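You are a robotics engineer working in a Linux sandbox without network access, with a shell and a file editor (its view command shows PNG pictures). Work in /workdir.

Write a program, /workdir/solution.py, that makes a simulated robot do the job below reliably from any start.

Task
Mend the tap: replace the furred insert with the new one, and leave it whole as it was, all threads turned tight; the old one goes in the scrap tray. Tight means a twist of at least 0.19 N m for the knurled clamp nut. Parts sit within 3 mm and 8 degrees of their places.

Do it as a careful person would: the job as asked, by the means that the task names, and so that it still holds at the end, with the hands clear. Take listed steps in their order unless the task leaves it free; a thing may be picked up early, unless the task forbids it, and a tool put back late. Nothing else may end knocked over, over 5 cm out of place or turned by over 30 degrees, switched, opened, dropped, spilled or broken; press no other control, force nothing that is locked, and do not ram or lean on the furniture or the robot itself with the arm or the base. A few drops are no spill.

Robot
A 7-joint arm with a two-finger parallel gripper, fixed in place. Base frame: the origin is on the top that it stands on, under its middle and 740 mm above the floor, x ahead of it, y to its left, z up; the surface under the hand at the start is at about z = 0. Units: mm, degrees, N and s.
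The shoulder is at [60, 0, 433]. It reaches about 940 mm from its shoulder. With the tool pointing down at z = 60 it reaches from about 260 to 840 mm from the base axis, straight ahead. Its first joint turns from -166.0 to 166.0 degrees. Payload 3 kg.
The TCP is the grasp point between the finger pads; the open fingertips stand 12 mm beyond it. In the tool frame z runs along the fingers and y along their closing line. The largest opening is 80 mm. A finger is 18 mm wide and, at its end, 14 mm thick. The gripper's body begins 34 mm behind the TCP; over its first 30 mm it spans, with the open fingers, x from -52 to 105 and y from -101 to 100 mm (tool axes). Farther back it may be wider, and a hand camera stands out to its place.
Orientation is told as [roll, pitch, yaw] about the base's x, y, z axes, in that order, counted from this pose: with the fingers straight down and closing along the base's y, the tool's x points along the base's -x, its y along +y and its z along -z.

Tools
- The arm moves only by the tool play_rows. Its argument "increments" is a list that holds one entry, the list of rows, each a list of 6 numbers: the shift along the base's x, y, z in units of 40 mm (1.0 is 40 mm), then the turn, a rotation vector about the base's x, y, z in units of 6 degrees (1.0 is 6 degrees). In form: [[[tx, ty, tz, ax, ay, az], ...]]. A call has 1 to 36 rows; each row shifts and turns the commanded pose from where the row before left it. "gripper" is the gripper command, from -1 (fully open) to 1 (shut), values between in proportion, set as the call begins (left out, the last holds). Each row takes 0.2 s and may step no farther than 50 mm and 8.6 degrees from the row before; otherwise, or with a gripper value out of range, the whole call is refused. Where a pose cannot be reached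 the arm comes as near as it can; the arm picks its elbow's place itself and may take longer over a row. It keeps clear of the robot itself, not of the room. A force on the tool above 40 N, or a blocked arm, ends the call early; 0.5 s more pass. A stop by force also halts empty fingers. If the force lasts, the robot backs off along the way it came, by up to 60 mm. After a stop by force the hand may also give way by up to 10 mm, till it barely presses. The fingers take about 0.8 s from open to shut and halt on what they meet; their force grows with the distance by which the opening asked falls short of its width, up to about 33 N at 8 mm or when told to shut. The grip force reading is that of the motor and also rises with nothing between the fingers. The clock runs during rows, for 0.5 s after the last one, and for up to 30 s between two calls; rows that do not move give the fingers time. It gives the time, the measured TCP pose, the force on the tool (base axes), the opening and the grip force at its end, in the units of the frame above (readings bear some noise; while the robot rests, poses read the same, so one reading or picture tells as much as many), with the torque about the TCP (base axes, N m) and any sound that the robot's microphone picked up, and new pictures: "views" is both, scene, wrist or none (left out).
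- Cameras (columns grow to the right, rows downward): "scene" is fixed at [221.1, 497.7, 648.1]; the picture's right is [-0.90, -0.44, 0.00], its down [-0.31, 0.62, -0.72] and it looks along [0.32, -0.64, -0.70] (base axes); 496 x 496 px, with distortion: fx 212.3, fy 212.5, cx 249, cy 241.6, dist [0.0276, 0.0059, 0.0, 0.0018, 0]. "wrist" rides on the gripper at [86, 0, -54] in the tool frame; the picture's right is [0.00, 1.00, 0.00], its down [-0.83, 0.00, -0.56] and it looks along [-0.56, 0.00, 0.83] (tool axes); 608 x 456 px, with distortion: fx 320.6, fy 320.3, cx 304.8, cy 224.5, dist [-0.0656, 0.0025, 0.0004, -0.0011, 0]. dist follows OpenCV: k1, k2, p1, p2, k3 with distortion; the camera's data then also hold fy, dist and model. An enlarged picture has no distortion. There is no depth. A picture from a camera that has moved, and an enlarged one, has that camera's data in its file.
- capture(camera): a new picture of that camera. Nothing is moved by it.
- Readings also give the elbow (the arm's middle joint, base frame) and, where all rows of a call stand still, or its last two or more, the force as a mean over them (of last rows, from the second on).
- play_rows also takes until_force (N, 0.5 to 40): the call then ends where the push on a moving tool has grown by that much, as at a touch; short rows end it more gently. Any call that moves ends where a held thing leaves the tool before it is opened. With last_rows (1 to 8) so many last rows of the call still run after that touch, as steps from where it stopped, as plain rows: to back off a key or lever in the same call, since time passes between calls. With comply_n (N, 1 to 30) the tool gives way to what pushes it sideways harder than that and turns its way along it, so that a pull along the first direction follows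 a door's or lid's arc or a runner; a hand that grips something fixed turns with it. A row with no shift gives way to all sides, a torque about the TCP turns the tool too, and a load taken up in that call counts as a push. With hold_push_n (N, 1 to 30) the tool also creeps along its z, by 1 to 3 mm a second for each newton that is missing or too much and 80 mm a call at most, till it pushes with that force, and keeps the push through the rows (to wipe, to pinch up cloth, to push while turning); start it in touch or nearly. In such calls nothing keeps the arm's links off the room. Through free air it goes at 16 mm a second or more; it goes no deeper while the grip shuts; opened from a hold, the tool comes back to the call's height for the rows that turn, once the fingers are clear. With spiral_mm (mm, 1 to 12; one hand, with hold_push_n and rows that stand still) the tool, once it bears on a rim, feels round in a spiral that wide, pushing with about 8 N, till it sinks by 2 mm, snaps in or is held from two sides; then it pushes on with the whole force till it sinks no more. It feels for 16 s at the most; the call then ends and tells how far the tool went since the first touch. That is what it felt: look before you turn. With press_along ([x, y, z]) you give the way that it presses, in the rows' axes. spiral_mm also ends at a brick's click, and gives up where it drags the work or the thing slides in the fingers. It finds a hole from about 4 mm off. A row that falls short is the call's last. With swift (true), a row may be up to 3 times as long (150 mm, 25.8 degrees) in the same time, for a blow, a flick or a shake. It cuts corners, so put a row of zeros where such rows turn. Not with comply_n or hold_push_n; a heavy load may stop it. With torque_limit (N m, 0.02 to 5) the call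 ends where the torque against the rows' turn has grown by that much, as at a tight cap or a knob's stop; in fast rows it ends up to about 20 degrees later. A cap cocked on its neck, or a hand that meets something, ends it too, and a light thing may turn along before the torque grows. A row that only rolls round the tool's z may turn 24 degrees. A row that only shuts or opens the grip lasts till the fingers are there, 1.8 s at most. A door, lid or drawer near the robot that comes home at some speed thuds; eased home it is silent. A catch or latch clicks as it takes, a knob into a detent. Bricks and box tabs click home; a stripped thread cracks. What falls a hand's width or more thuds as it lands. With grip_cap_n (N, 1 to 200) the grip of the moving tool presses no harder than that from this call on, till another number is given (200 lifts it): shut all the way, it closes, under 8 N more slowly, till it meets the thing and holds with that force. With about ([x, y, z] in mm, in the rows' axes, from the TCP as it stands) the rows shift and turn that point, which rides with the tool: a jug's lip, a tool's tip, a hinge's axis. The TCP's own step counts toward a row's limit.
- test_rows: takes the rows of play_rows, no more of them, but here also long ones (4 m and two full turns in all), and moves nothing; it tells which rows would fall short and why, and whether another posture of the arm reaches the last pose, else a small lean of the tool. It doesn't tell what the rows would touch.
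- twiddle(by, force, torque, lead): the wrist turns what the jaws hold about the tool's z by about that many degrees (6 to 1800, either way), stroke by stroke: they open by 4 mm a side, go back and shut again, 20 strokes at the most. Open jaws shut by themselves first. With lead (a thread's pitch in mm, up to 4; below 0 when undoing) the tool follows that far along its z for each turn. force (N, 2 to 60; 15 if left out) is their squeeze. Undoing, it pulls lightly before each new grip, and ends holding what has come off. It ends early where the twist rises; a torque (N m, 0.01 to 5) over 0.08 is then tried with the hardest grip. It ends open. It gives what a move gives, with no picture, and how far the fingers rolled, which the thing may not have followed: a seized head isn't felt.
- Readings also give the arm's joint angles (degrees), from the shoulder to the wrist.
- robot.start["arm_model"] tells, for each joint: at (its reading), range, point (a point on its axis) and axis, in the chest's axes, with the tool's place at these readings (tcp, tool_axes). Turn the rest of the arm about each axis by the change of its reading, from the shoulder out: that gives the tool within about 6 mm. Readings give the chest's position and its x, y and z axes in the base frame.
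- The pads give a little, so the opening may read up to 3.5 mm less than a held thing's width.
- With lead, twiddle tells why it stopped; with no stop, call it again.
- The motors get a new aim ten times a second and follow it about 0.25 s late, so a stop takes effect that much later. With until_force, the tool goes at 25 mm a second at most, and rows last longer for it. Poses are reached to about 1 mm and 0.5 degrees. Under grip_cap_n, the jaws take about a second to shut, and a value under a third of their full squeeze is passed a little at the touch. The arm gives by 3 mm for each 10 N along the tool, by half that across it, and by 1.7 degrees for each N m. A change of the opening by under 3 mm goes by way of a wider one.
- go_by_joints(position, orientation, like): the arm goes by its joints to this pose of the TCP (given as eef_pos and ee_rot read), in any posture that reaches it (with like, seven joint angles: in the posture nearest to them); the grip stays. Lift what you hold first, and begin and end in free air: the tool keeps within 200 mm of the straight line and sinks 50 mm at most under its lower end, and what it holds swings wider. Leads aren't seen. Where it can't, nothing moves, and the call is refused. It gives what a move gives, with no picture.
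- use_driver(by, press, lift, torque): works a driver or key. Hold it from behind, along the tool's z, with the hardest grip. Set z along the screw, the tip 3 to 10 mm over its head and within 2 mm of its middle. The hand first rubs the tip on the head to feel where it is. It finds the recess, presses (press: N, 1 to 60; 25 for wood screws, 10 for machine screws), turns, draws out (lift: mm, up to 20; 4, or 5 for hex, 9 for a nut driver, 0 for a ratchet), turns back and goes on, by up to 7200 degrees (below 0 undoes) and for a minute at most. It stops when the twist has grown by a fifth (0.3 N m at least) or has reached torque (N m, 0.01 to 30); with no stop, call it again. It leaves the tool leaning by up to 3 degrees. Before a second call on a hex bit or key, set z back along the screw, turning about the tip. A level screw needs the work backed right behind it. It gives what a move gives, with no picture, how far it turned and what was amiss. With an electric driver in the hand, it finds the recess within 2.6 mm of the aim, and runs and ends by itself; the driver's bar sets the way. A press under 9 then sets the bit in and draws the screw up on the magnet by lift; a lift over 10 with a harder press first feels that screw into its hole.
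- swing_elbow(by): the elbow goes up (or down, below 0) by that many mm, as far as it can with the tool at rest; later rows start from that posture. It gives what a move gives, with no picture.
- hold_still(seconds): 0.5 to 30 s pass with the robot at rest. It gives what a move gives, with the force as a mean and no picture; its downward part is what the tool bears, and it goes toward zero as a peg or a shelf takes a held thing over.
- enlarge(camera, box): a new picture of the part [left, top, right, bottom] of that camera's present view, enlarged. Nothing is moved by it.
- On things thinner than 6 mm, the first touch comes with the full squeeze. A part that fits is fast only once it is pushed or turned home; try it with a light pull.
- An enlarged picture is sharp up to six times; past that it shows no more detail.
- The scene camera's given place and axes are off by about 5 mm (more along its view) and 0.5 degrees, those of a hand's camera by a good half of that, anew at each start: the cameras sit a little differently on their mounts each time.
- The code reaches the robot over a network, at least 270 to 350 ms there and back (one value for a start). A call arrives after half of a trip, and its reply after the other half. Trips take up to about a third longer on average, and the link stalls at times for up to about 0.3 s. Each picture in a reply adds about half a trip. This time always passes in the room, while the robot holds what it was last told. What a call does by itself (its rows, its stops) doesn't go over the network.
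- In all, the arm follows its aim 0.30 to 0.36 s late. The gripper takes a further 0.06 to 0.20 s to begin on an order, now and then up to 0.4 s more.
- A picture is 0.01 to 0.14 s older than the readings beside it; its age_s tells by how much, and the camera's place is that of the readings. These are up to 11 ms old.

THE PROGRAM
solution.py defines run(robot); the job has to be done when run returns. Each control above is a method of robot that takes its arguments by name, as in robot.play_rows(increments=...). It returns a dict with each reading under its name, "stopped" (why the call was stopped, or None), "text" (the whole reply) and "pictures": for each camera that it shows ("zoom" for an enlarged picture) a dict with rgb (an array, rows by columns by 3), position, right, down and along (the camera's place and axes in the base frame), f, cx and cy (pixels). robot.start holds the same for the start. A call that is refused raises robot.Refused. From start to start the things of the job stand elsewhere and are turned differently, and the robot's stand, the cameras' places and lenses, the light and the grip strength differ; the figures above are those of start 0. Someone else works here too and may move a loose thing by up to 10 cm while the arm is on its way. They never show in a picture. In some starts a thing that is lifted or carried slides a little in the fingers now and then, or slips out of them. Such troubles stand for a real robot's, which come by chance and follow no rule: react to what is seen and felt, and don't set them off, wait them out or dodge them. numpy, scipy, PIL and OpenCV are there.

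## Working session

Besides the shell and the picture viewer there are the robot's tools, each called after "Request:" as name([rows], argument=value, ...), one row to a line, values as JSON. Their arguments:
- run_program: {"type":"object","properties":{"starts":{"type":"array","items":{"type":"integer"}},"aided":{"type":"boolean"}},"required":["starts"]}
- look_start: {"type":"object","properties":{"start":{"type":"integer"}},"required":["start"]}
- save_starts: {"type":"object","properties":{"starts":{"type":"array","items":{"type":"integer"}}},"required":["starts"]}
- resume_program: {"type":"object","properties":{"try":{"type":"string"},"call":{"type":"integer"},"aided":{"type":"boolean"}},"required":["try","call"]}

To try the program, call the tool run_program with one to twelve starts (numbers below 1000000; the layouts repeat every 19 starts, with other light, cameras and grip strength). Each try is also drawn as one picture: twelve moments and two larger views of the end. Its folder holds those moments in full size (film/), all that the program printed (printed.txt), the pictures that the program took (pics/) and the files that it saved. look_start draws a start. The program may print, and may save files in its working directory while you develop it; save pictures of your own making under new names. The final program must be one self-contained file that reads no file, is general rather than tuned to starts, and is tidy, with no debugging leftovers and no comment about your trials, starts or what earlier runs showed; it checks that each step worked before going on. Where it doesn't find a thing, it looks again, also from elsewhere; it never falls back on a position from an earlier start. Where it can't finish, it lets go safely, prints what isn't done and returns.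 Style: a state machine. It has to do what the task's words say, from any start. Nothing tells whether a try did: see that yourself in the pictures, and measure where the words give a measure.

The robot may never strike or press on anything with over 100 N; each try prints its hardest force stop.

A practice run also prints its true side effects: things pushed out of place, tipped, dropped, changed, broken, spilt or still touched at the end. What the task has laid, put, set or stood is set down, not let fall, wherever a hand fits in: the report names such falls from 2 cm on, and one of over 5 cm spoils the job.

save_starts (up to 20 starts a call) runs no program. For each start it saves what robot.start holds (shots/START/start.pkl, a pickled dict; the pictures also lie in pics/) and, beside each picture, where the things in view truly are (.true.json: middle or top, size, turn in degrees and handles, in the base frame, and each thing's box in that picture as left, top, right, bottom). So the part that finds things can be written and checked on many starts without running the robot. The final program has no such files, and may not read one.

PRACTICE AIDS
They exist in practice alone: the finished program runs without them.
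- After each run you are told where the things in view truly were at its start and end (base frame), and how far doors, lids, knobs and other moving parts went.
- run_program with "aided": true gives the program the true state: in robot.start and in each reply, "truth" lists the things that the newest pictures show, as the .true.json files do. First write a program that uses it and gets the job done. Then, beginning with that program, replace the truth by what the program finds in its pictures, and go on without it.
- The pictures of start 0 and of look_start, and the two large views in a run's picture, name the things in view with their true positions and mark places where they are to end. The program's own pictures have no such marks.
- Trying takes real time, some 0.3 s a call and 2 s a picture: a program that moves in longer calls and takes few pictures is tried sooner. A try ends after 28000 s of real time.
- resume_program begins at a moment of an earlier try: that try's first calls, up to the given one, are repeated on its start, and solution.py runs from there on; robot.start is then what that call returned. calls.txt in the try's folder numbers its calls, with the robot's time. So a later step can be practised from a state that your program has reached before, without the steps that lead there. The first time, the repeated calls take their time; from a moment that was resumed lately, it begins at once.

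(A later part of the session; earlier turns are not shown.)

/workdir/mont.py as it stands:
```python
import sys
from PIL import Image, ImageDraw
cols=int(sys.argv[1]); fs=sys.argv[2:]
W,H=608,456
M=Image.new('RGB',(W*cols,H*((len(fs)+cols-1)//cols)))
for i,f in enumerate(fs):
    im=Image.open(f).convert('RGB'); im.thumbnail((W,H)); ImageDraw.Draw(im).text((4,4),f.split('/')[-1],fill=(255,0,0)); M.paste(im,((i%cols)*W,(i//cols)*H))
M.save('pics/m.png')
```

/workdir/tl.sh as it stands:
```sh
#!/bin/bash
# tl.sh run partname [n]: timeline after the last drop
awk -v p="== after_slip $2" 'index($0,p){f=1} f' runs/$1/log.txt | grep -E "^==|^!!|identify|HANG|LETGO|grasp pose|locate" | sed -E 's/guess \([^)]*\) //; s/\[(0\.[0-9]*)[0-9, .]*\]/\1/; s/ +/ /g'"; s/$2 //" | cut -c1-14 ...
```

```bash
cd /workdir && awk '/== find_axis/{f=1} f' runs/053_start103/log.txt | head -52 | cut -c1-260; echo; ./tl.sh 053_start103 "heat stop ring" 24
```

```text
== find_axis clamp nut tries 0
182  n10 {'gripper': -1.0} t 375.1 p [278.3, 619.6, 214.8] e [-0.2 -0.1 -0.2] r [0.0, 0.3, 40.5] F [-0.7, 0.8, 0.0] Mz -0.02 w 78.6 f 0.0 j 82 35 -12 102 10 44 24  
183  n5  t 377.2 p [278.1, 620.4, 214.8] e [-0.4  0.7 -0.2] r [0.1, 0.3, -19.3] F [-0.7, -0.1, -0.3] Mz 0.0 w 78.6 f 0.1 j 92 37 -23 102 20 45 78  
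184    pic 045_find_axis_nutz
185  n7  t 380.2 p [277.5, 619.6, 215.1] e [-1.  -0.1  0.1] r [-0.1, 0.2, 70.8] F [0.1, 0.3, -0.9] Mz 0.0 w 78.6 f 0.1 j 77 35 -7 102 5 43 -3  
186    pic 046_find_axis_nutz
187  n7  t 383.2 p [277.2, 619.4, 214.9] e [-1.3 -0.3 -0.1] r [0.1, 0.3, 160.6] F [-0.2, -0.3, -0.2] Mz -0.03 w 78.6 f 0.0 j 61 35 10 102 -9 43 -84  
188    pic 047_find_axis_nutz
189  n7  t 386.2 p [278.9, 619.4, 214.3] e [ 0.4 -0.3 -0.7] r [0.1, -0.2, -109.3] F [0.1, -0.3, -0.3] Mz 0.02 w 78.6 f 0.1 j 46 38 27 102 -23 46 -166  
190    pic 048_find_axis_nutz
191  n10 {'gripper': -0.64} t 389.9 p [276.9, 618.7, 179.8] e [-1.2 -1.4 -0.2] r [0.1, -0.1, -109.4] F [0.2, -0.4, 0.1] Mz 0.0 w 65.7 f 0.0 j 47 42 26 101 -25 43 -164  
192  n3 {'gripper': -0.64} t 391.6 p [277.3, 620.1, 179.9] e [-0.8 -0.  -0.1] r [0.1, -0.1, -109.4] F [0.1, -0.2, 0.0] Mz 0.01 w 65.7 f 0.0 j 47 42 26 101 -25 43 -164  
193  n7 {'until_f': 10} t 394.0 p [277.8, 620.5, 152.8] e [-0.   0.4  0.3] r [0.1, -0.1, -109.4] F [0.1, 0.2, -0.2] Mz 0.0 w 65.7 f 0.0 j 49 45 23 100 -26 41 -164  
   tap (278.1 620.1 0.0 y-90.1 t0.0) tray (307.7 309.9 0.0 y89.8 t0.0) new (244.8 433.2 0.0 y135.1 t0.0) cam [ 1.71 -0.74 -0.67  0.08 -0.24 -0.1 ]  cpu 0.2
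== unscrew clamp nut tries 0
194  n14  t 397.9 p [278.3, 620.1, 152.8] e [ 0.5 -0.   0.3] r [0.1, 0.2, 0.4] F [-0.4, -0.2, -0.1] Mz -0.03 w 65.7 f 0.0 j 92 45 -23 100 25 40 55  
195  n3  t 399.6 p [278.3, 620.8, 151.8] e [0.2 0.7 0.6] r [0.1, 0.2, 0.6] F [-0.3, -0.2, -0.1] Mz 0.0 w 65.7 f 0.0 j 92 45 -23 100 25 40 54  
196  n1 {'grip_ca': 200, 'gripper': 1.0} t 401.9 p [278.1, 620.1, 151.6] e [-0.1 -0.3  0.2] r [0.0, 0.3, 0.6] F [-1.5, -1.9, 1.2] Mz -0.02 w 47.4 f 37.1 j 92 45 -23 100 25 40 54  
197  n13  t 405.5 p [277.6, 619.7, 152.6] e [-0.6 -0.7 -0. ] r [0.0, 0.1, -119.0] F [-0.7, -6.1, 0.5] Mz -0.04 w 47.4 f 36.5 j 51 44 22 101 -24 40 -156  
198  n1 {'gripper': -0.56} t 407.6 p [277.6, 619.7, 152.6] e [-0.6 -0.7 -0. ] r [0.0, 0.1, -118.8] F [-1.0, 0.2, -0.2] Mz 0.0 w 62.5 f 0.0 j 50 44 22 101 -24 40 -156  
199  n13  t 411.2 p [278.2, 620.2, 152.5] e [ 0.  -0.2 -0.1] r [0.0, 0.3, 0.5] F [0.5, 0.3, 0.1] Mz -0.01 w 62.5 f 0.0 j 92 45 -23 100 25 40 55  
200  n3  t 412.9 p [278.3, 620.4, 151.6] e [0.2 0.3 0.4] r [0.0, 0.2, 0.7] F [-0.1, -0.2, 0.1] Mz -0.02 w 62.5 f 0.1 j 92 45 -23 100 25 40 54  
201  n1 {'grip_ca': 200, 'gripper': 1.0} t 415.2 p [278.3, 620.2, 151.6] e [ 0.1 -0.   0.3] r [-0.1, 0.3, 0.7] F [0.2, 0.3, -0.3] Mz 0.0 w 47.5 f 37.3 j 92 45 -23 100 25 40 54  
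202  n13  t 418.9 p [277.3, 619.7, 152.5] e [-0.9 -0.5 -0. ] r [-0.1, 0.1, -119.2] F [-2.3, -3.4, 2.8] Mz -0.04 w 47.5 f 37.0 j 50 44 23 101 -25 40 -155  
203  n1 {'gripper': -0.56} t 421.0 p [277.3, 619.7, 152.5] e [-0.9 -0.5 -0. ] r [-0.1, 0.1, -118.9] F [-0.4, 0.3, 0.1] Mz 0.02 w 62.7 f 0.1 j 50 44 23 101 -25 40 -155  
204  n13  t 424.7 p [279.1, 620.1, 152.3] e [ 0.9 -0.1 -0.2] r [-0.3, -0.1, 0.3] F [0.4, -0.6, -0.5] Mz -0.01 w 62.7 f 0.1 j 91 44 -22 100 24 40 56  
205  n3  t 426.3 p [277.3, 620.3, 151.2] e [-0.8  0.2  0. ] r [-0.3, -0.1, 0.6] F [-0.4, 0.0, -0.5] Mz 0.02 w 62.7 f 0.0 j 91 45 -22 100 24 40 56  
206  n1 {'grip_ca': 200, 'gripper': 1.0} t 428.5 p [277.4, 620.0, 151.3] e [-0.4 -0.2  0.1] r [-0.3, 0.0, 0.6] F [-0.4, 0.9, 0.6] Mz -0.05 w 47.4 f 37.0 j 91 45 -22 100 24 40 56  
207  n13  t 432.1 p [278.0, 620.4, 152.2] e [ 0.2  0.2 -0.2] r [-0.2, 0.1, -119.5] F [-0.3, 0.4, -2.5] Mz -0.05 w 47.4 f 36.8 j 49 45 24 100 -26 40 -154  
208  n1 {'gripper': -0.56} t 433.8 p [278.0, 620.5, 152.4] e [0.2 0.3 0. ] r [-0.2, 0.1, -119.5] F [-1.1, -0.6, -0.6] Mz -0.01 w 62.8 f 0.0 j 49 45 24 100 -26 40 -154  
209  n13  t 437.4 p [278.2, 620.5, 152.0] e [ 0.4  0.3 -0.4] r [0.1, 0.3, 0.7] F [0.3, 0.4, -0.5] Mz -0.01 w 62.8 f 0.0 j 91 45 -22 100 25 40 55  
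210  n3  t 439.1 p [278.5, 619.7, 151.8] e [ 0.4 -0.4  0.6] r [0.1, 0.2, 1.0] F [-0.6, 0.3, -0.2] Mz 0.02 w 62.8 f 0.1 j 91 44 -22 100 25 40 54  
211  n1 {'grip_ca': 200, 'gripper': 1.0} t 441.2 p [278.9, 620.1, 151.8] e [0.7 0.1 0.4] r [0.1, 0.2, 0.7] F [0.0, 0.0, 0.8] Mz -0.04 w 47.7 f 36.8 j 91 45 -22 100 25 40 55  
212  n13  t 445.0 p [277.3, 619.0, 153.0] e [-0.9 -1.   0.4] r [0.1, 0.0, -119.2] F [-4.4, -5.0, 3.8] Mz -0.01 w 47.7 f 37.1 j 49 44 23 101 -25 40 -155  
213  n1 {'gripper': -0.57} t 446.9 p [277.3, 618.9, 153.0] e [-0.9 -1.1  0.4] r [0.1, 0.0, -119.0] F [1.1, 0.5, -0.5] Mz 0.02 w 62.6 f 0.1 j 49 44 23 101 -25 40 -155  
214  n13  t 450.5 p [277.8, 619.9, 152.3] e [-0.4 -0.1 -0.3] r [0.2, 0.0, 0.2] F [0.2, -0.3, 0.4] Mz 0.02 w 62.6 f 0.0 j 91 44 -22 101 24 40 56  
215  n3  t 452.2 p [278.0, 619.8, 150.9] e [-0.1 -0.3 -0.3] r [0.1, -0.1, 0.5] F [-0.2, 0.1, 0.2] Mz -0.01 w 62.6 f 0.0 j 91 44 -22 100 24 40 55  
216  n1 {'grip_ca': 200, 'gripper': 1.0} t 454.6 p [278.0, 620.0, 150.9] e [-0.  -0.  -0.2] r [0.2, -0.1, 0.5] F [0.2, 0.9, 0.2] Mz 0.03 w 47.6 f 36.6 j 91 44 -22 100 24 40 55  
217  n13  t 458.2 p [277.9, 620.0, 151.7] e [-0.1 -0.  -0.6] r [-0.1, -0.1, -119.6] F [-0.9, 0.5, -1.9] Mz 0.04 w 47.6 f 36.5 j 49 45 23 100 -26 40 -154  
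218  n7 {'until_f': 10} t 460.7 p [278.6, 620.8, 163.9] e [ 0.6  0.8 -0.4] r [-0.1, -0.1, -119.6] F [0.1, -0.1, -2.1] Mz 0.0 w 47.6 f 36.9 j 49 44 24 100 -25 41 -155  
== lift clamp nut tries 0
219  n18 {'until_f': 15} t 464.5 p [278.8, 620.4, 223.4] e [  0.8   0.4 -25.9] r [-0.1, -0.1, -119.6] F [0.6, -0.8, -0.8] Mz 0.0 w 0.1 f 29.2 j 46 37 27 102 -22 47 -156 STOP stopped in row 15: the held thing left the tool; t 
!! Slipped the clamp nut slipped from the fingers
== after_slip clamp nut tries 1
220  n3  t 466.1 p [278.6, 620.7, 224.2] e [-0.2  0.3  0.8] r [-0.1, 0.0, -119.6] F [-0.5, -0.3, -0.3] Mz 0.0 w 0.1 f 28.2 j 46 37 27 102 -22 47 -156  
221  n1 {'gripper': -0.84} t 468.0 p [278.7, 620.7, 224.1] e [-0.1  0.3  0.7] r [-0.1, 0.0, -119.6] F [0.1, 0.0, 0.4] Mz -0.01 w 73.3 f 0.0 j 46 37 27 102 -23 47 -156  
222  n11 {'until_f': 15} t 471.3 p [278.3, 620.5, 273.2] e [-0.5  0.1 -0.2] r [-0.1, 0.0, -119.6] F [0.9, 0.1, 0.3] Mz -0.01 w 73.3 f 0.1 j 44 33 30 101 -20 51 -158  
== search clamp nut tries 1
223  n4 {'gripper': -1.0} t 473.2 p [277.1, 620.1, 290.4] e [-1.  -0.   0.4] r [-0.1, 0.0, -119.6] F [0.9, -0.2, 0.0] Mz 0.02 w 79.8 f 0.2 j 44 31 31 101 -19 53 -158  
224  n3  t 474.8 p [277.9, 620.4, 290.5] e [-0.2  0.3  0.5] r [0.0, 0.0, -109.2] F [-0.8, 0.7, -0.1] Mz 0.02 w 79.8 f 0.1 j 42 32 33 101 -21 53 -168  
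225    pic 049_search_nutz
226  n7  t 477.8 p [277.7, 620.5, 290.1] e [-0.4  0.4  0.1] r [0.3, 0.1, 160.5] F [-0.2, -0.1, -0.3] Mz 0.02 w 79.8 f 0.1 j 56 29 17 101 -11 52 -83  

== after_slip tries 1
 identify -> (148.0 701.3 0.0 y0.0 t0.0) 0.67 
 grasp pose (148.0 701.3 13.5 y-165.0 t0.0) twist 112 room 25
!! Setback the fingers did not close on the heat stop ring
 grasp pose (148.0 701.3 13.5 y-165.0 t0.0) twist 112 room 25
 locate -> None 0.0 
 identify -> (135.8 780.7 0.0 y0.0 t0.0) 0.71 
 grasp pose (135.8 780.7 13.5 y-135.0 t15.0) twist 141 room 46
== regrasp tries 2
!! Slipped the slipped from the fingers
== after_slip tries 3
!! Setback stopped in row 1: the held thing left the tool; the commanded pose is now the measured one
 grasp pose (135.9 780.3 228.2 y135.0 t0.0) twist 51 room 126
 locate -> None 0.0 
 identify -> (136.2 779.3 0.0 y0.0 t0.0) 0.7 
 grasp pose (136.2 779.3 13.5 y-135.0 t15.0) twist 141 room 45
== regrasp tries 4
 grasp pose (133.8 624.8 13.5 y-126.7 t0.0) twist 150 room 18
 locate -> (134.2 624.1 0.0 y8.3 t0.0) 0.89 
 grasp pose (134.2 624.1 13.5 y-126.7 t0.0) twist 150 room 18
== check tries 5
 locate -> (148.9 699.5 0.0 y-22.0 t0.0) 0.9 
 grasp pose (278.5 619.7 151.0 y119.9 t0.0) twist 49 room -9
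 locate shroud -> (277.6 620.3 88.0 y-90.1 t0.0) 0.72 
```

```bash
cd /workdir && grep -n -B12 -A12 '^!!' runs/053_start112/log.txt | cut -c1-260
```

```text
60-    grasp pose (455.2 -423.3 169.5 y-0.2 t0.0) twist 47 room -8
61-49  n4 {'gripper': -0.44} t 91.6 p [456.1, -422.7, 211.7] e [0.9 0.6 0.2] r [0.1, -0.2, -0.2] F [0.3, -0.2, 0.3] Mz 0.0 w 57.6 f 0.1 j -45 24 -2 121 2 35 -48  
62-50  n5  t 93.6 p [455.0, -421.6, 196.2] e [-0.2  1.7 -0.3] r [0.1, -0.2, -0.2] F [0.8, -1.2, -0.2] Mz -0.03 w 57.6 f 0.0 j -45 26 -2 121 2 33 -48  
63-51  n3  t 95.2 p [455.3, -424.6, 196.2] e [ 0.1 -1.3 -0.3] r [-0.3, 0.2, -0.2] F [0.1, 0.5, 0.0] Mz 0.02 w 57.6 f 0.1 j -44 26 -2 121 1 33 -48  
64-52  n8 {'until_f': 10} t 97.7 p [455.6, -424.8, 168.4] e [ 0.4 -1.1 -1.1] r [-0.3, 0.2, -0.2] F [-0.1, 0.2, -0.9] Mz 0.01 w 57.6 f 0.0 j -45 30 -2 120 2 30 -48  
65-53  n1 {'grip_ca': 200, 'gripper': 1.0} t 99.3 p [455.5, -424.5, 168.3] e [ 0.3 -0.8 -1.2] r [-0.2, 0.2, -0.2] F [0.4, 1.7, -0.1] Mz 0.0 w 31.3 f 36.4 j -45 30 -2 120 2 30 -48  
66-== lift heat stop ring tries 0
67-54  n9 {'until_f': 15} t 102.2 p [455.3, -424.5, 205.2] e [ 0.1 -0.8 -0.3] r [-0.3, 0.2, -0.2] F [0.2, -0.7, 0.2] Mz -0.02 w 31.3 f 36.2 j -44 25 -3 121 1 34 -48  
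68-== park heat stop ring tries 0
69-56  n26  t 108.9 p [623.2, -385.5, 80.6] e [-0.3  1.5 -1.8] r [0.0, 0.2, 115.4] F [0.0, 1.0, -0.5] Mz 0.01 w 31.3 f 35.7 j -48 56 15 90 -21 37 -138  
70-57  n24 {'until_f': 4} t 113.9 p [623.7, -388.7, 12.6] e [ 0.2 -1.7 10.2] r [0.0, 0.2, 115.4] F [-0.5, -0.3, -0.3] Mz 0.01 w 31.3 f 36.3 j -46 65 13 83 -22 34 -138 STOP stopped in row 21: the force on the tool changed b 
71-58  n1 {'gripper': -0.38} t 115.2 p [623.0, -388.2, 12.5] e [-0.5 -1.2 -0.1] r [0.1, 0.2, 115.4] F [0.4, -0.1, -0.1] Mz -0.02 w 45.0 f 0.1 j -46 65 13 83 -22 34 -138 STOP stopped in row 1: the force on the tool passed its ['stops so far: 1, the hardest at 4
72:!! Setback stopped in row 1: the force on the tool passed its limit at 40 N (the readings are from after the stop); the commanded pose is now the measured one
73-== back_off heat stop ring tries 1
74-59  n11 {'until_f': 15} t 118.4 p [623.1, -389.0, 61.5] e [ 0.1 -0.8 -1. ] r [0.1, 0.1, 115.3] F [0.2, -0.2, 0.4] Mz -0.02 w 45.0 f 0.1 j -48 58 14 88 -21 36 -138  ['stops so far: 1, the hardest at 40 N']
75-== look heat stop ring tries 1
76-    grasp pose (623.9 -389.0 13.8 y25.4 t0.2) twist 60 room 27
77-61  n16 {'gripper': -1.0} t 122.9 p [624.0, -389.2, 79.2] e [ 0.1 -0.2  0.4] r [0.0, 0.0, 25.4] F [0.0, 0.5, -0.4] Mz 0.01 w 80.1 f 0.2 j -34 55 -1 90 1 36 -61  ['stops so far: 1, the hardest at 40 N']
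78-62    pic 015_look_ringz
79-    locate heat stop ring guess (623.8 -389.0 0.3 y-109.6 t0.2) -> (623.3 -388.6 0.3 y-109.6 t0.2) [0.89, 0.89] 
80-== grasp heat stop ring tries 1
81-    grasp pose (623.3 -388.5 13.8 y25.4 t0.2) twist 60 room 26
82-64  n4 {'gripper': -0.44} t 125.9 p [623.9, -387.5, 55.3] e [ 0.6  1.  -0.5] r [0.0, 0.0, 25.5] F [-0.2, -0.6, 0.3] Mz 0.04 w 58.0 f 0.2 j -34 58 -1 88 1 34 -61  ['stops so far: 1, the hardest at 40 N']
83-65  n5  t 127.9 p [623.4, -388.5, 40.6] e [ 0.1  0.  -0.2] r [0.0, 0.0, 25.5] F [-0.2, 1.2, -0.1] Mz 0.0 w 58.0 f 0.1 j -34 60 -1 87 1 34 -61  ['stops so far: 1, the hardest at 40 N']
84-66  n8 {'until_f': 10} t 130.4 p [623.9, -387.5, 13.4] e [ 0.5  1.  -0.4] r [0.0, 0.0, 25.5] F [0.5, -0.6, -0.3] Mz -0.03 w 58.0 f 0.0 j -34 64 -1 84 1 32 -61  ['stops so far: 1, the hardest at 40 N']
```

View /workdir/runs/053_start103/film.png

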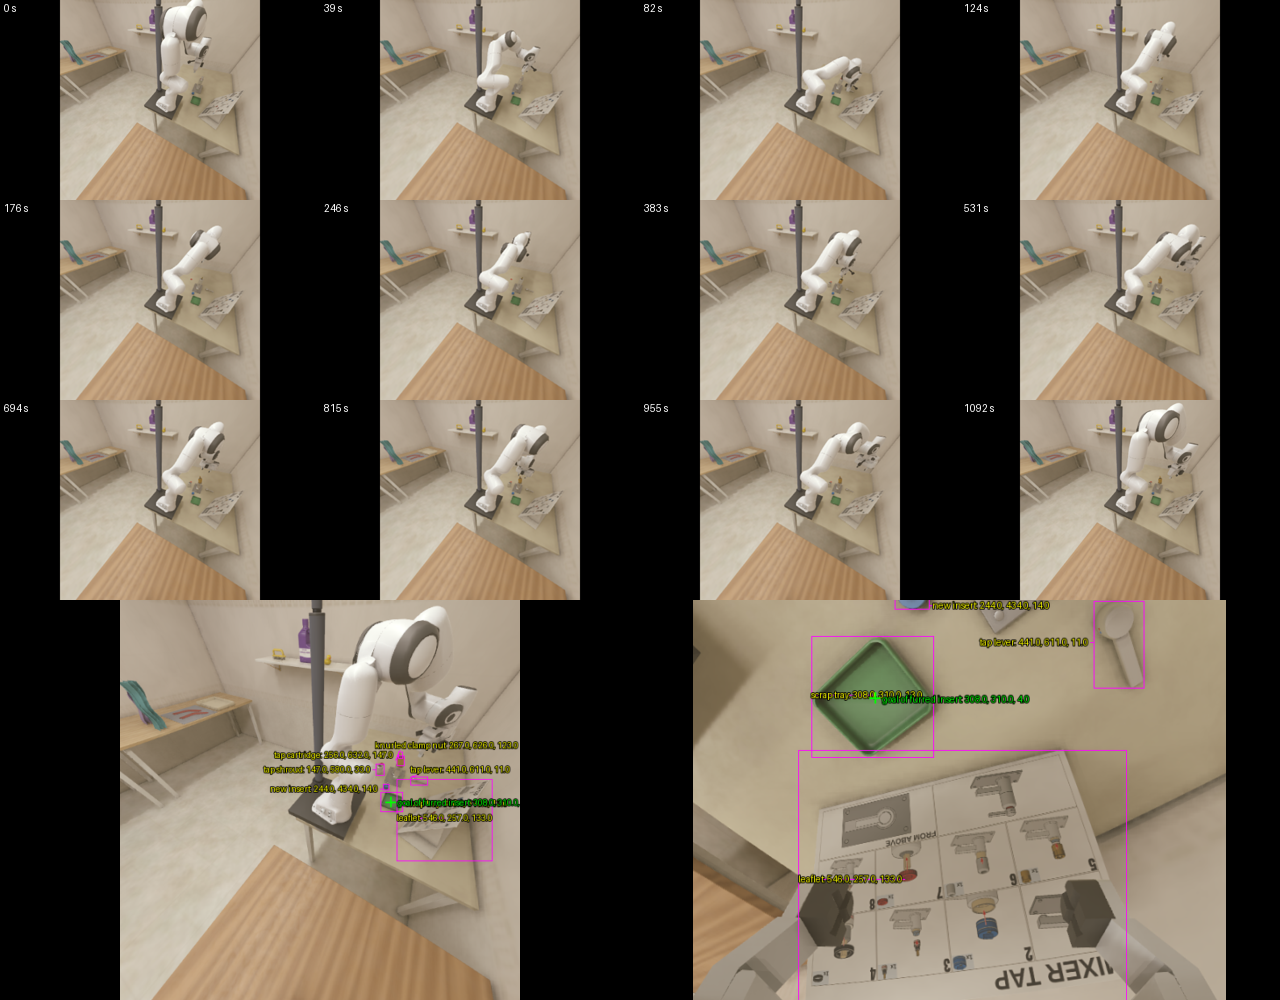

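```bash
cd /workdir && python3 mont.py 4 runs/053_start103/0{45,46,47,48,49,50,51,52}*.png; grep -E "identify clamp" runs/053_start103/log.txt | head -3 | cut -c1-200; cat src/c_vision.py | sed -n '/^def refine/,/^def find_taps/p'
```

```text
    identify clamp nut guess (278.1 620.1 94.0 y-90.1 t0.0) -> None [0.31, 0.3, 0.3, 0.3, 0.29, 0.21] 
    identify clamp nut guess (288.6 563.0 7.5 y0.0 t0.0) -> None [0.26, 0.26, 0.09, 0.09, 0.08, 0.08] 
    identify clamp nut guess (316.5 674.8 7.5 y0.0 t0.0) -> None [0.25, 0.2, 0.14, 0.13, 0.09, 0.07] 
def refine(shape, views, guess, freedom, reaches=(3, 2, 1.2, 0.8), calibrate=False):
    """Draws a pose onto the edges in the views; gives it and how well they agree (0 to 1).

    freedom holds how far the pose may be off: three shifts and three turns in the base's axes.
    With calibrate, the camera's error is corrected as well.
    """
    camera = views[0].camera
    free = np.flatnonzero(np.r_[freedom, [calibrate] * 6])
    prior = np.zeros((12, 12))
    prior[:6, :6] = np.diag(np.maximum(freedom, 1e-3) ** -2.0)
    prior[6:, 6:] = camera.knowledge
    start = np.r_[np.zeros(6), camera.error]
    state, normal, agreement = start.copy(), prior, 0.0
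    for reach in reaches:
        pairs = [(view, view.match(shape, jogged(guess, state[:6]), reach)) for view in views]
        pairs = [(view, *match) for view, match in pairs if match]
        if not pairs:
            break
        merit, scale = (np.concatenate([pair[i] for pair in pairs]) for i in (4, 5))

        def misses(x):
            placed, eye = jogged(guess, x[:6]), nudge(x[6:])
            return np.concatenate([
                ((to_pixels(view.picture, apply(inv(view.stated @ eye) @ placed, points))
                  - pixels) * across).sum(1) for view, points, pixels, across, _, _ in pairs])

        miss = misses(state)
        jacobian = np.transpose([(misses(state + 0.01 * np.eye(12)[i]) - miss) / 0.01
                                 for i in free])
        noise = np.hypot(0.6, 0.25 * scale)
        step = np.zeros(len(free))
        for _ in range(6):
            left = miss + jacobian @ step
            spread = np.maximum(0.3 * reach * scale, 0.7)
            weight = merit / (1 + (left / spread) ** 2) ** 2 / noise ** 2 / 4
            normal = prior[np.ix_(free, free)] + jacobian.T @ (weight[:, None] * jacobian)
            pull = jacobian.T @ (weight * miss) + (prior @ (state - start))[free]
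            step = -np.linalg.solve(normal, pull)
        state[free] += step
        camera.error = state[6:].copy()
        agreed = (merit > 0.15) & (np.abs(left) < np.hypot(1.0, 0.5 * scale))
        agreement = agreed.sum() / max(len(agreed), 40)
    if calibrate and agreement:
        camera.knowledge = inv(inv(normal)[-6:, -6:])
    return jogged(guess, state[:6]), agreement


def ranked(fits):
    """Tuples in the order of their last entry, the highest first."""
    return sorted(fits, key=lambda fit: -fit[-1])


def colours_on(views, placed, radius, z):
    """The colours that the views show on a circle about a pose."""
    spots = apply(placed, circle(radius, z)[None, :, :3])
    return np.vstack([colours[shown] for colours, shown in (v.colours(spots) for v in views)])


def has_tint(thing, views, placed):
    if thing.tint is None:
        return True
    seen = colours_on(views, placed, 0.7 * thing.radius, 0.75 * thing.height)
    return len(seen) > 0 and np.median((seen - views[0].camera.table_colour) @ thing.tint) > 1


def turns_of(thing, guess, step):
    """The turns about the upright that make a thing at a pose look different."""
    return np.arange(0, 360 if 45 < tilt_of(guess) < 135 else thing.period or 1, step)


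def candidates(thing, views, guesses, half, allowed=lambda placed: True):
    """The poses that a thing may have in a wide square round the guesses, the likeliest first."""
    big = thing.extent > 40
    fits = []
    for guess in guesses:
        turns = turns_of(thing, guess, 5 if big else 15)
        places = search(thing.shape, views, guess, half, 4 if big else 2.5, turns, 100)
        places = (place for place in places if allowed(place) and has_tint(thing, views, place))
        fits += [refine(thing.shape, views, place, [5, 5, 0, 0, 0, 6], (5, 3, 2))
                 for place in islice(places, 6)]
    return [placed for placed, _ in ranked(
        (placed, agreement - apart(placed, guesses[0]) / 2500) for placed, agreement in fits)]


def identify(part, views, guesses, allowed, likeness):
    """A part's pose, however it has fallen, if close views show it near one of the guesses."""
    fits = []
    for guess in guesses:
        turns = turns_of(part, guess, 6)
        for place in search(part.shape, views, guess, 15 + part.height / 2, 1.5, turns, 2):
            if allowed(place) and has_tint(part, views, place):
                placed, agreement = refine(part.shape, views, place, [2, 2, 3, 0, 0, 4])
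                lift = placed[2, 3] - guess[2, 3]
                fits.append((raised(placed, -lift * (abs(lift) < 3.5)), agreement))
    for placed, _ in ranked(fits)[:3]:
        tipped, agreement = refine(part.shape, views, placed, [3, 3, 5, 8, 8, 4], (5, 4, 3, 2, 1.2))
        fits.append((tipped, agreement - 0.06))
    fits = ranked((placed, agreement - tilt_of(placed) / 4000) for placed, agreement in fits)
    return fits[0][0] if fits and fits[0][1] > likeness else None


def turns_near(thing):
    """The turns to try about a thing's expected one."""
    span = min(thing.period / 2, 90 if thing.shape is INSERT else 45)
    return np.arange(-span, span + 1, 3)


def steadied(thing, placed, guess):
    """The cartridge's thin stem tells its turn only roughly, so a small change is not believed."""
    change = wrap(yaw_of(placed) - yaw_of(guess))
    return placed @ pose(yaw=-change) if thing.period == 90 and abs(change) < 6 else placed


def locate(thing, view, guess, half):
    """A standing thing's pose, if the view shows it within half (mm) of a guess."""
    freedom = [2, 2, 0, 0, 0, 5 * bool(thing.period)]
    places = search(thing.shape, [view], guess, half, max(1, half / 15), turns_near(thing), 2)
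    fits = [refine(thing.shape, [view], place, freedom) for place in places + [guess]]
    placed, agreement = max(fits, key=lambda fit: fit[1] - 0.01 * apart(fit[0], guess))
    if agreement < thing.likeness or not has_tint(thing, [view], placed):
        return None
    return steadied(thing, placed, guess)


def locate_held(part, view, guess):
    """A part's pose between the fingers, where it may have turned, sunk or tipped."""
    freedom = np.array([2, 2, 1.5, 0, 0, 5.0 * bool(part.period)])
    place = search(part.shape, [view], guess, 4, 0.5, turns_near(part))[0]
    placed, agreement = refine(part.shape, [view], place, freedom)
    tipped, better = refine(part.shape, [view], placed, freedom + [1, 1, 0, 4, 4, 0])
    if part.shape is LEVER or (tilt_of(inv(placed) @ tipped) > 3 and better > agreement + 0.05):
        placed, agreement = tipped, better
    return steadied(part, placed, guess) if agreement >= part.likeness - 0.15 else None


def find_taps(views, centre, half):
```

View /workdir/pics/m.png

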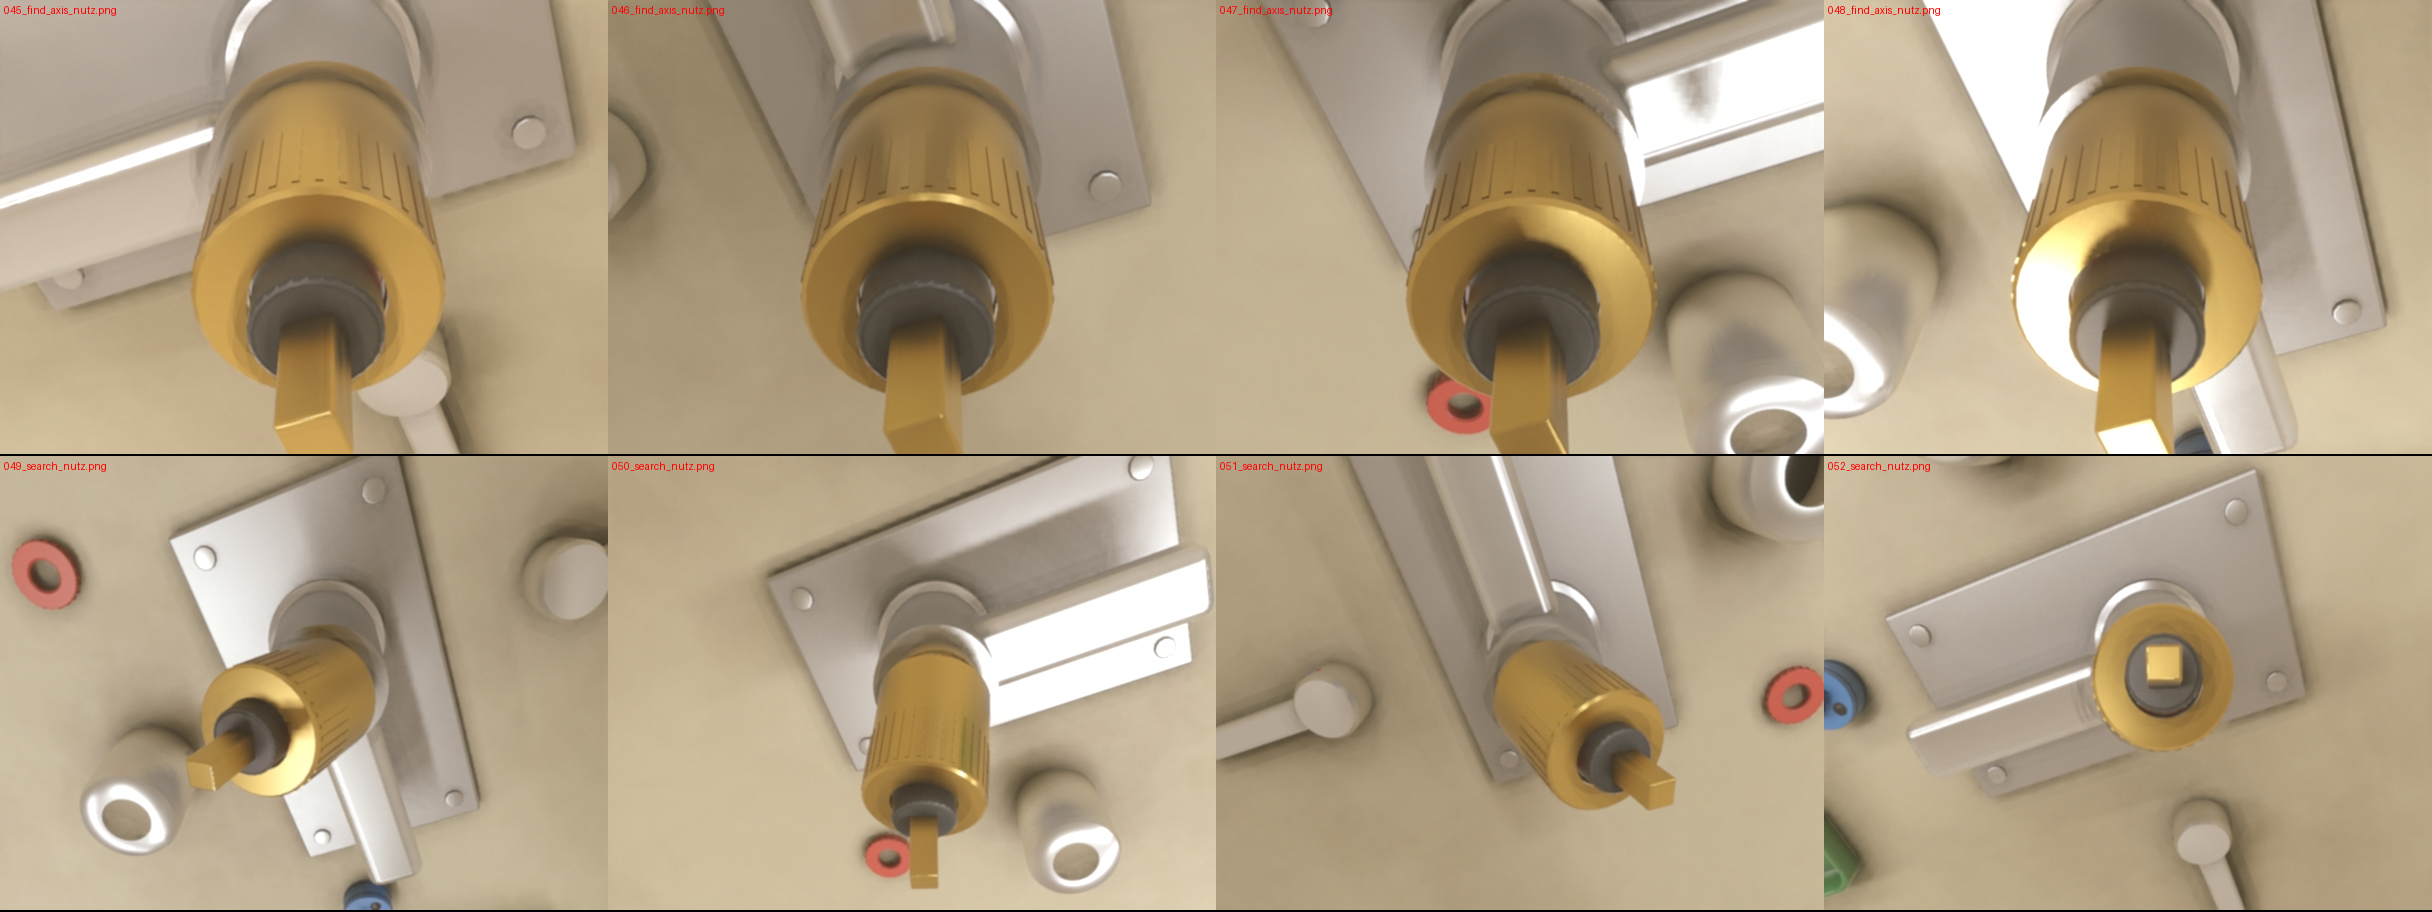

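```bash
cd /workdir && for f in runs/0{2[4-9],3[0-3],38,47,53}_*/log.txt; do grep -q "HOOK\|DROP" $f && continue; awk -v f=$f '/^==/{s=$0} /^!! Slipped/{print substr(f,6,14), s, substr(p,1,70)} {p=$0}' $f; done | cut -c1-170; cat hook.py hook3.py; for f in runs/0{38,47,53}_*/log.txt; do awk '/^== park heat/{f=1} f&&/gripper/{print $10; exit}' $f; done | tr -d ']' | sort -n | tr '\n' ' '; grep -n -B3 -A3 "^!! Slipped the heat" runs/053_start103/log.txt | cut -c1-230
```

```text
024_start46/lo == lift clamp nut tries 0 109  n19 {'until_f': 15} t 243.8 p [277.6, 620.0, 197.9] e [ -0.7   0.
024_start49/lo == fit cartridge tries 0 177  n10  t 380.7 p [157.4, 376.1, 178.7] e [ 14.7 -89.4   0.8] r [0.1
024_start55/lo == fit cartridge tries 0 176  n13  t 363.4 p [279.7, -301.3, 179.2] e [-174.1  121.     0.8] r 
024_start55/lo == lift cartridge tries 1 197  n7 {'until_f': 15} t 404.7 p [255.9, -262.2, 72.0] e [-0.5 -1.   
030_start50/lo == lift shroud tries 0 68  n22 {'until_f': 15} t 148.1 p [419.4, -456.9, 177.5] e [  0.1   0.
030_start50/lo == fit new insert tries 0 187  n16  t 407.2 p [417.6, -447.1, 139.0] e [-1.3 11.1 -0. ] r [0.3, 
030_start68/lo == fit clamp nut tries 0 196  n29  t 412.0 p [203.8, 366.6, 255.7] e [ 61.6 -98.4   1.4] r [0.1
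030_start68/lo == fit shroud tries 0 260  n21  t 556.1 p [-75.8, 410.1, 258.9] e [-218.4  -55.2   -2.7] r [
033_start72/lo == park heat stop ring tries 0 54  n22  t 111.2 p [591.1, 76.6, 92.0] e [ 1.7 -0.3  7.2] r [0.3, -0.1
033_start76/lo == park lever tries 2 48  n8  t 107.0 p [497.9, 114.1, 86.9] e [ 5.7  4.9 -0.6] r [0.0, 3.7,
033_start76/lo == lift clamp nut tries 0 227  n7 {'until_f': 15} t 486.8 p [460.8, 92.9, 81.3] e [-0.1  0.1 -0.
033_start79/lo == lift shroud tries 0 68  n22 {'until_f': 15} t 143.8 p [355.1, 324.0, 183.8] e [  0.2  -0.6
038_start86/lo == park lever tries 0 38  n15  t 77.3 p [634.8, 257.2, 215.3] e [ -5.4 -83.6 128.4] r [-0.2,
038_start86/lo == park shroud tries 0 109  n17  t 243.9 p [611.4, 417.1, 134.4] e [0.9 0.6 0.3] r [0.0, 0.0,
038_start86/lo == lift shroud tries 0 392  n6 {'until_f': 15} t 835.1 p [565.1, 430.2, 88.3] e [ 0.1 -0.5  0
038_start90/lo == park lever tries 0 38  n16  t 79.6 p [460.5, 109.6, 218.1] e [ 21.3  76.9 131.5] r [-0.2,
047_start96/lo == park lever tries 0 38  n15  t 63.4 p [439.9, -490.6, 218.1] e [-99.1  -1.3 131.2] r [0.0,
047_start96/lo == dangle lever tries 2 129  n14  t 263.9 p [205.0, -426.4, 282.0] e [ -1.3   1.2 -28. ] r [-0
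047_start96/lo == dangle lever tries 3 159  n14  t 343.8 p [188.7, -437.1, 308.8] e [ 0.2 -0.4 -1.2] r [0.2, 
053_start103/l == park heat stop ring tries 0 56  n24 {'until_f': 4} t 113.8 p [147.1, 700.7, 20.9] e [-1.   1.2 16.
053_start103/l == regrasp heat stop ring tries 2 114  n8  t 228.4 p [135.8, 780.2, 229.0] e [ 0.  -0.6 -1. ] r [0.0, 15
053_start103/l == lift clamp nut tries 0 219  n18 {'until_f': 15} t 464.5 p [278.8, 620.4, 223.4] e [  0.8   0.
053_start109/l == lift shroud tries 0 66  n22 {'until_f': 15} t 126.9 p [480.2, 177.8, 205.6] e [ -0.5  -0.4

import random
_rng = random.Random(0); _done = set()
def _lie(self):
    arm, part = self.arm, self.part
    _S['state'] = 'drop'
    tool = self.bench.parking(part, arm); self.bench.tried.pop()
    self.travel(raised(tool, 200))
    way = heading(bearing(tool[:, 3]) - 90 + _rng.uniform(-70, 70))
    tipped = jogged(arm.aim, np.r_[0, 0, 0, 55 * way, 0])
    with suppress(Setback): arm.move(tipped); arm.move(raised(tipped, -130))
    arm.part = None
    with suppress(Setback): arm.follow([arm.aim] * 2, opening=80)
    arm.move(raised(arm.aim, 150)); arm.move(upright(arm.aim[:3, 3], twist_of(arm.aim)), opening=0)
    arm.part = part; print('DROP lie', part.name)
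    raise Slipped('practice')
def _high(self, over):
    arm, part, bench = self.arm, self.part, self.bench
    _S['state'] = 'drop'
    target = raised(bench.tap, part.mouth + _rng.uniform(5, 25))
    goal = bench.fitting(part, arm.held, target, twist_of(arm.aim))
    off = _rng.uniform(0, 9) if over else _rng.uniform(35, 140)
    self.travel(pose(off * heading(_rng.uniform(0, 360))) @ goal)
    arm.part = None
    arm.follow([arm.aim] * 2, opening=arm.opening + 8)
    arm.move(raised(arm.aim, 30)); arm.follow([arm.aim], opening=0)
    arm.part = part; print('DROP', 'over' if over else 'high', part.name, round(off))
    raise Slipped('practice')
_carry = Job.carry
def _c(self):
    key = (self.part.name, self.deliver.__name__)
    if key in _done or key not in _PLAN: return _carry(self)
    _done.add(key); mode = _PLAN[key]
    return (lambda: _lie(self)) if mode == 'lie' else (lambda: _high(self, mode == 'over'))
Job.carry = _c
_run = run
def run(robot):
    _rng.seed(int(robot.start['pictures']['wrist']['rgb'].sum()))
    _run(robot)

_ALL = [('heat stop ring','park'), ('shroud','park'), ('clamp nut','park'), ('cartridge','park'), ('furred insert','scrap'), ('new insert','fit')]
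_PLAN = {}
_adv = Job.advance
def _a(self):
    if not _PLAN:
        k = _rng.randrange(3); _PLAN.update({key: _rng.choice(('lie', 'high')) for key in (_ALL[1:3], _ALL[2:4], _ALL[3:])[k]}); print({a[0]: b for a, b in _PLAN.items()})
    if _done >= set(_PLAN): print('ALL RECOVERED'); return self.finish
    return _adv(self)
Job.advance = _a
MOST_TRIES = 9
12.4 12.5 12.5 12.5 12.5 12.5 12.6 12.6 12.7 12.7 12.8 12.9 12.9 12.9 13.0 13.0 13.0 13.1 13.1 13.1 13.2 13.2 13.2 13.2 13.3 13.4 13.5 13.5 13.7 13.9 14.0 14.2 14.6 21.2 67-== park heat stop ring tries 0
68-55  n21  t 109.5 p [147.9, 700.0, 83.6] e [-0.2  0.5 -0.6] r [-0.1, 0.1, -157.3] F [0.4, -0.3, 0.2] Mz -0.02 w 31.5 f 37.2 j 69 59 17 83 -22 41 -108  
69-56  n24 {'until_f': 4} t 113.8 p [147.1, 700.7, 20.9] e [-1.   1.2 16.7] r [0.0, 0.1, -157.3] F [-0.6, 1.0, 0.6] Mz 0.01 w 0.0 f 26.4 j 70 68 16 76 -23 39 -108 STOP stopped in row 17: the held thing left the tool; t 
70:!! Slipped the heat stop ring slipped from the fingers
71-== after_slip heat stop ring tries 1
72-57  n3  t 115.4 p [147.2, 700.8, 21.2] e [0.1 0.1 0.3] r [0.0, 0.1, -157.3] F [-0.1, 0.2, 0.5] Mz -0.06 w 0.0 f 26.3 j 70 68 16 76 -23 39 -108  
73-58  n1 {'gripper': -0.44} t 117.3 p [147.1, 700.8, 21.2] e [0.  0.1 0.3] r [0.0, 0.1, -157.3] F [0.1, 0.0, -0.2] Mz 0.0 w 57.5 f 0.0 j 70 68 16 76 -23 39 -108  
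--
139-113  n6 {'until_f': 15} t 225.7 p [135.5, 779.8, 37.6] e [-0.3 -1.  -0.9] r [0.0, 15.1, -135.1] F [0.5, -0.2, 0.0] Mz 0.0 w 31.9 f 36.5 j 80 76 9 59 -30 37 -121  
140-== regrasp heat stop ring tries 2
141-114  n8  t 228.4 p [135.8, 780.2, 229.0] e [ 0.  -0.6 -1. ] r [0.0, 15.1, -135.1] F [0.5, -0.4, 0.3] Mz 0.02 w 21.9 f 0.0 j 77 52 12 74 -27 46 -124  ['heard: thud']
142:!! Slipped the heat stop ring slipped from the fingers
143-== after_slip heat stop ring tries 3
144-115  n3  t 229.4 p [135.8, 780.3, 228.9] e [ 0.  -0.5 -1.1] r [0.0, 15.1, -135.1] F [0.3, -0.5, 0.3] Mz -0.01 w 0.0 f 27.0 j 77 52 12 74 -27 46 -124 STOP stopped in row 1: the held thing left the tool; th 
145-!! Setback stopped in row 1: the held thing left the tool; the commanded pose is now the measured one
```

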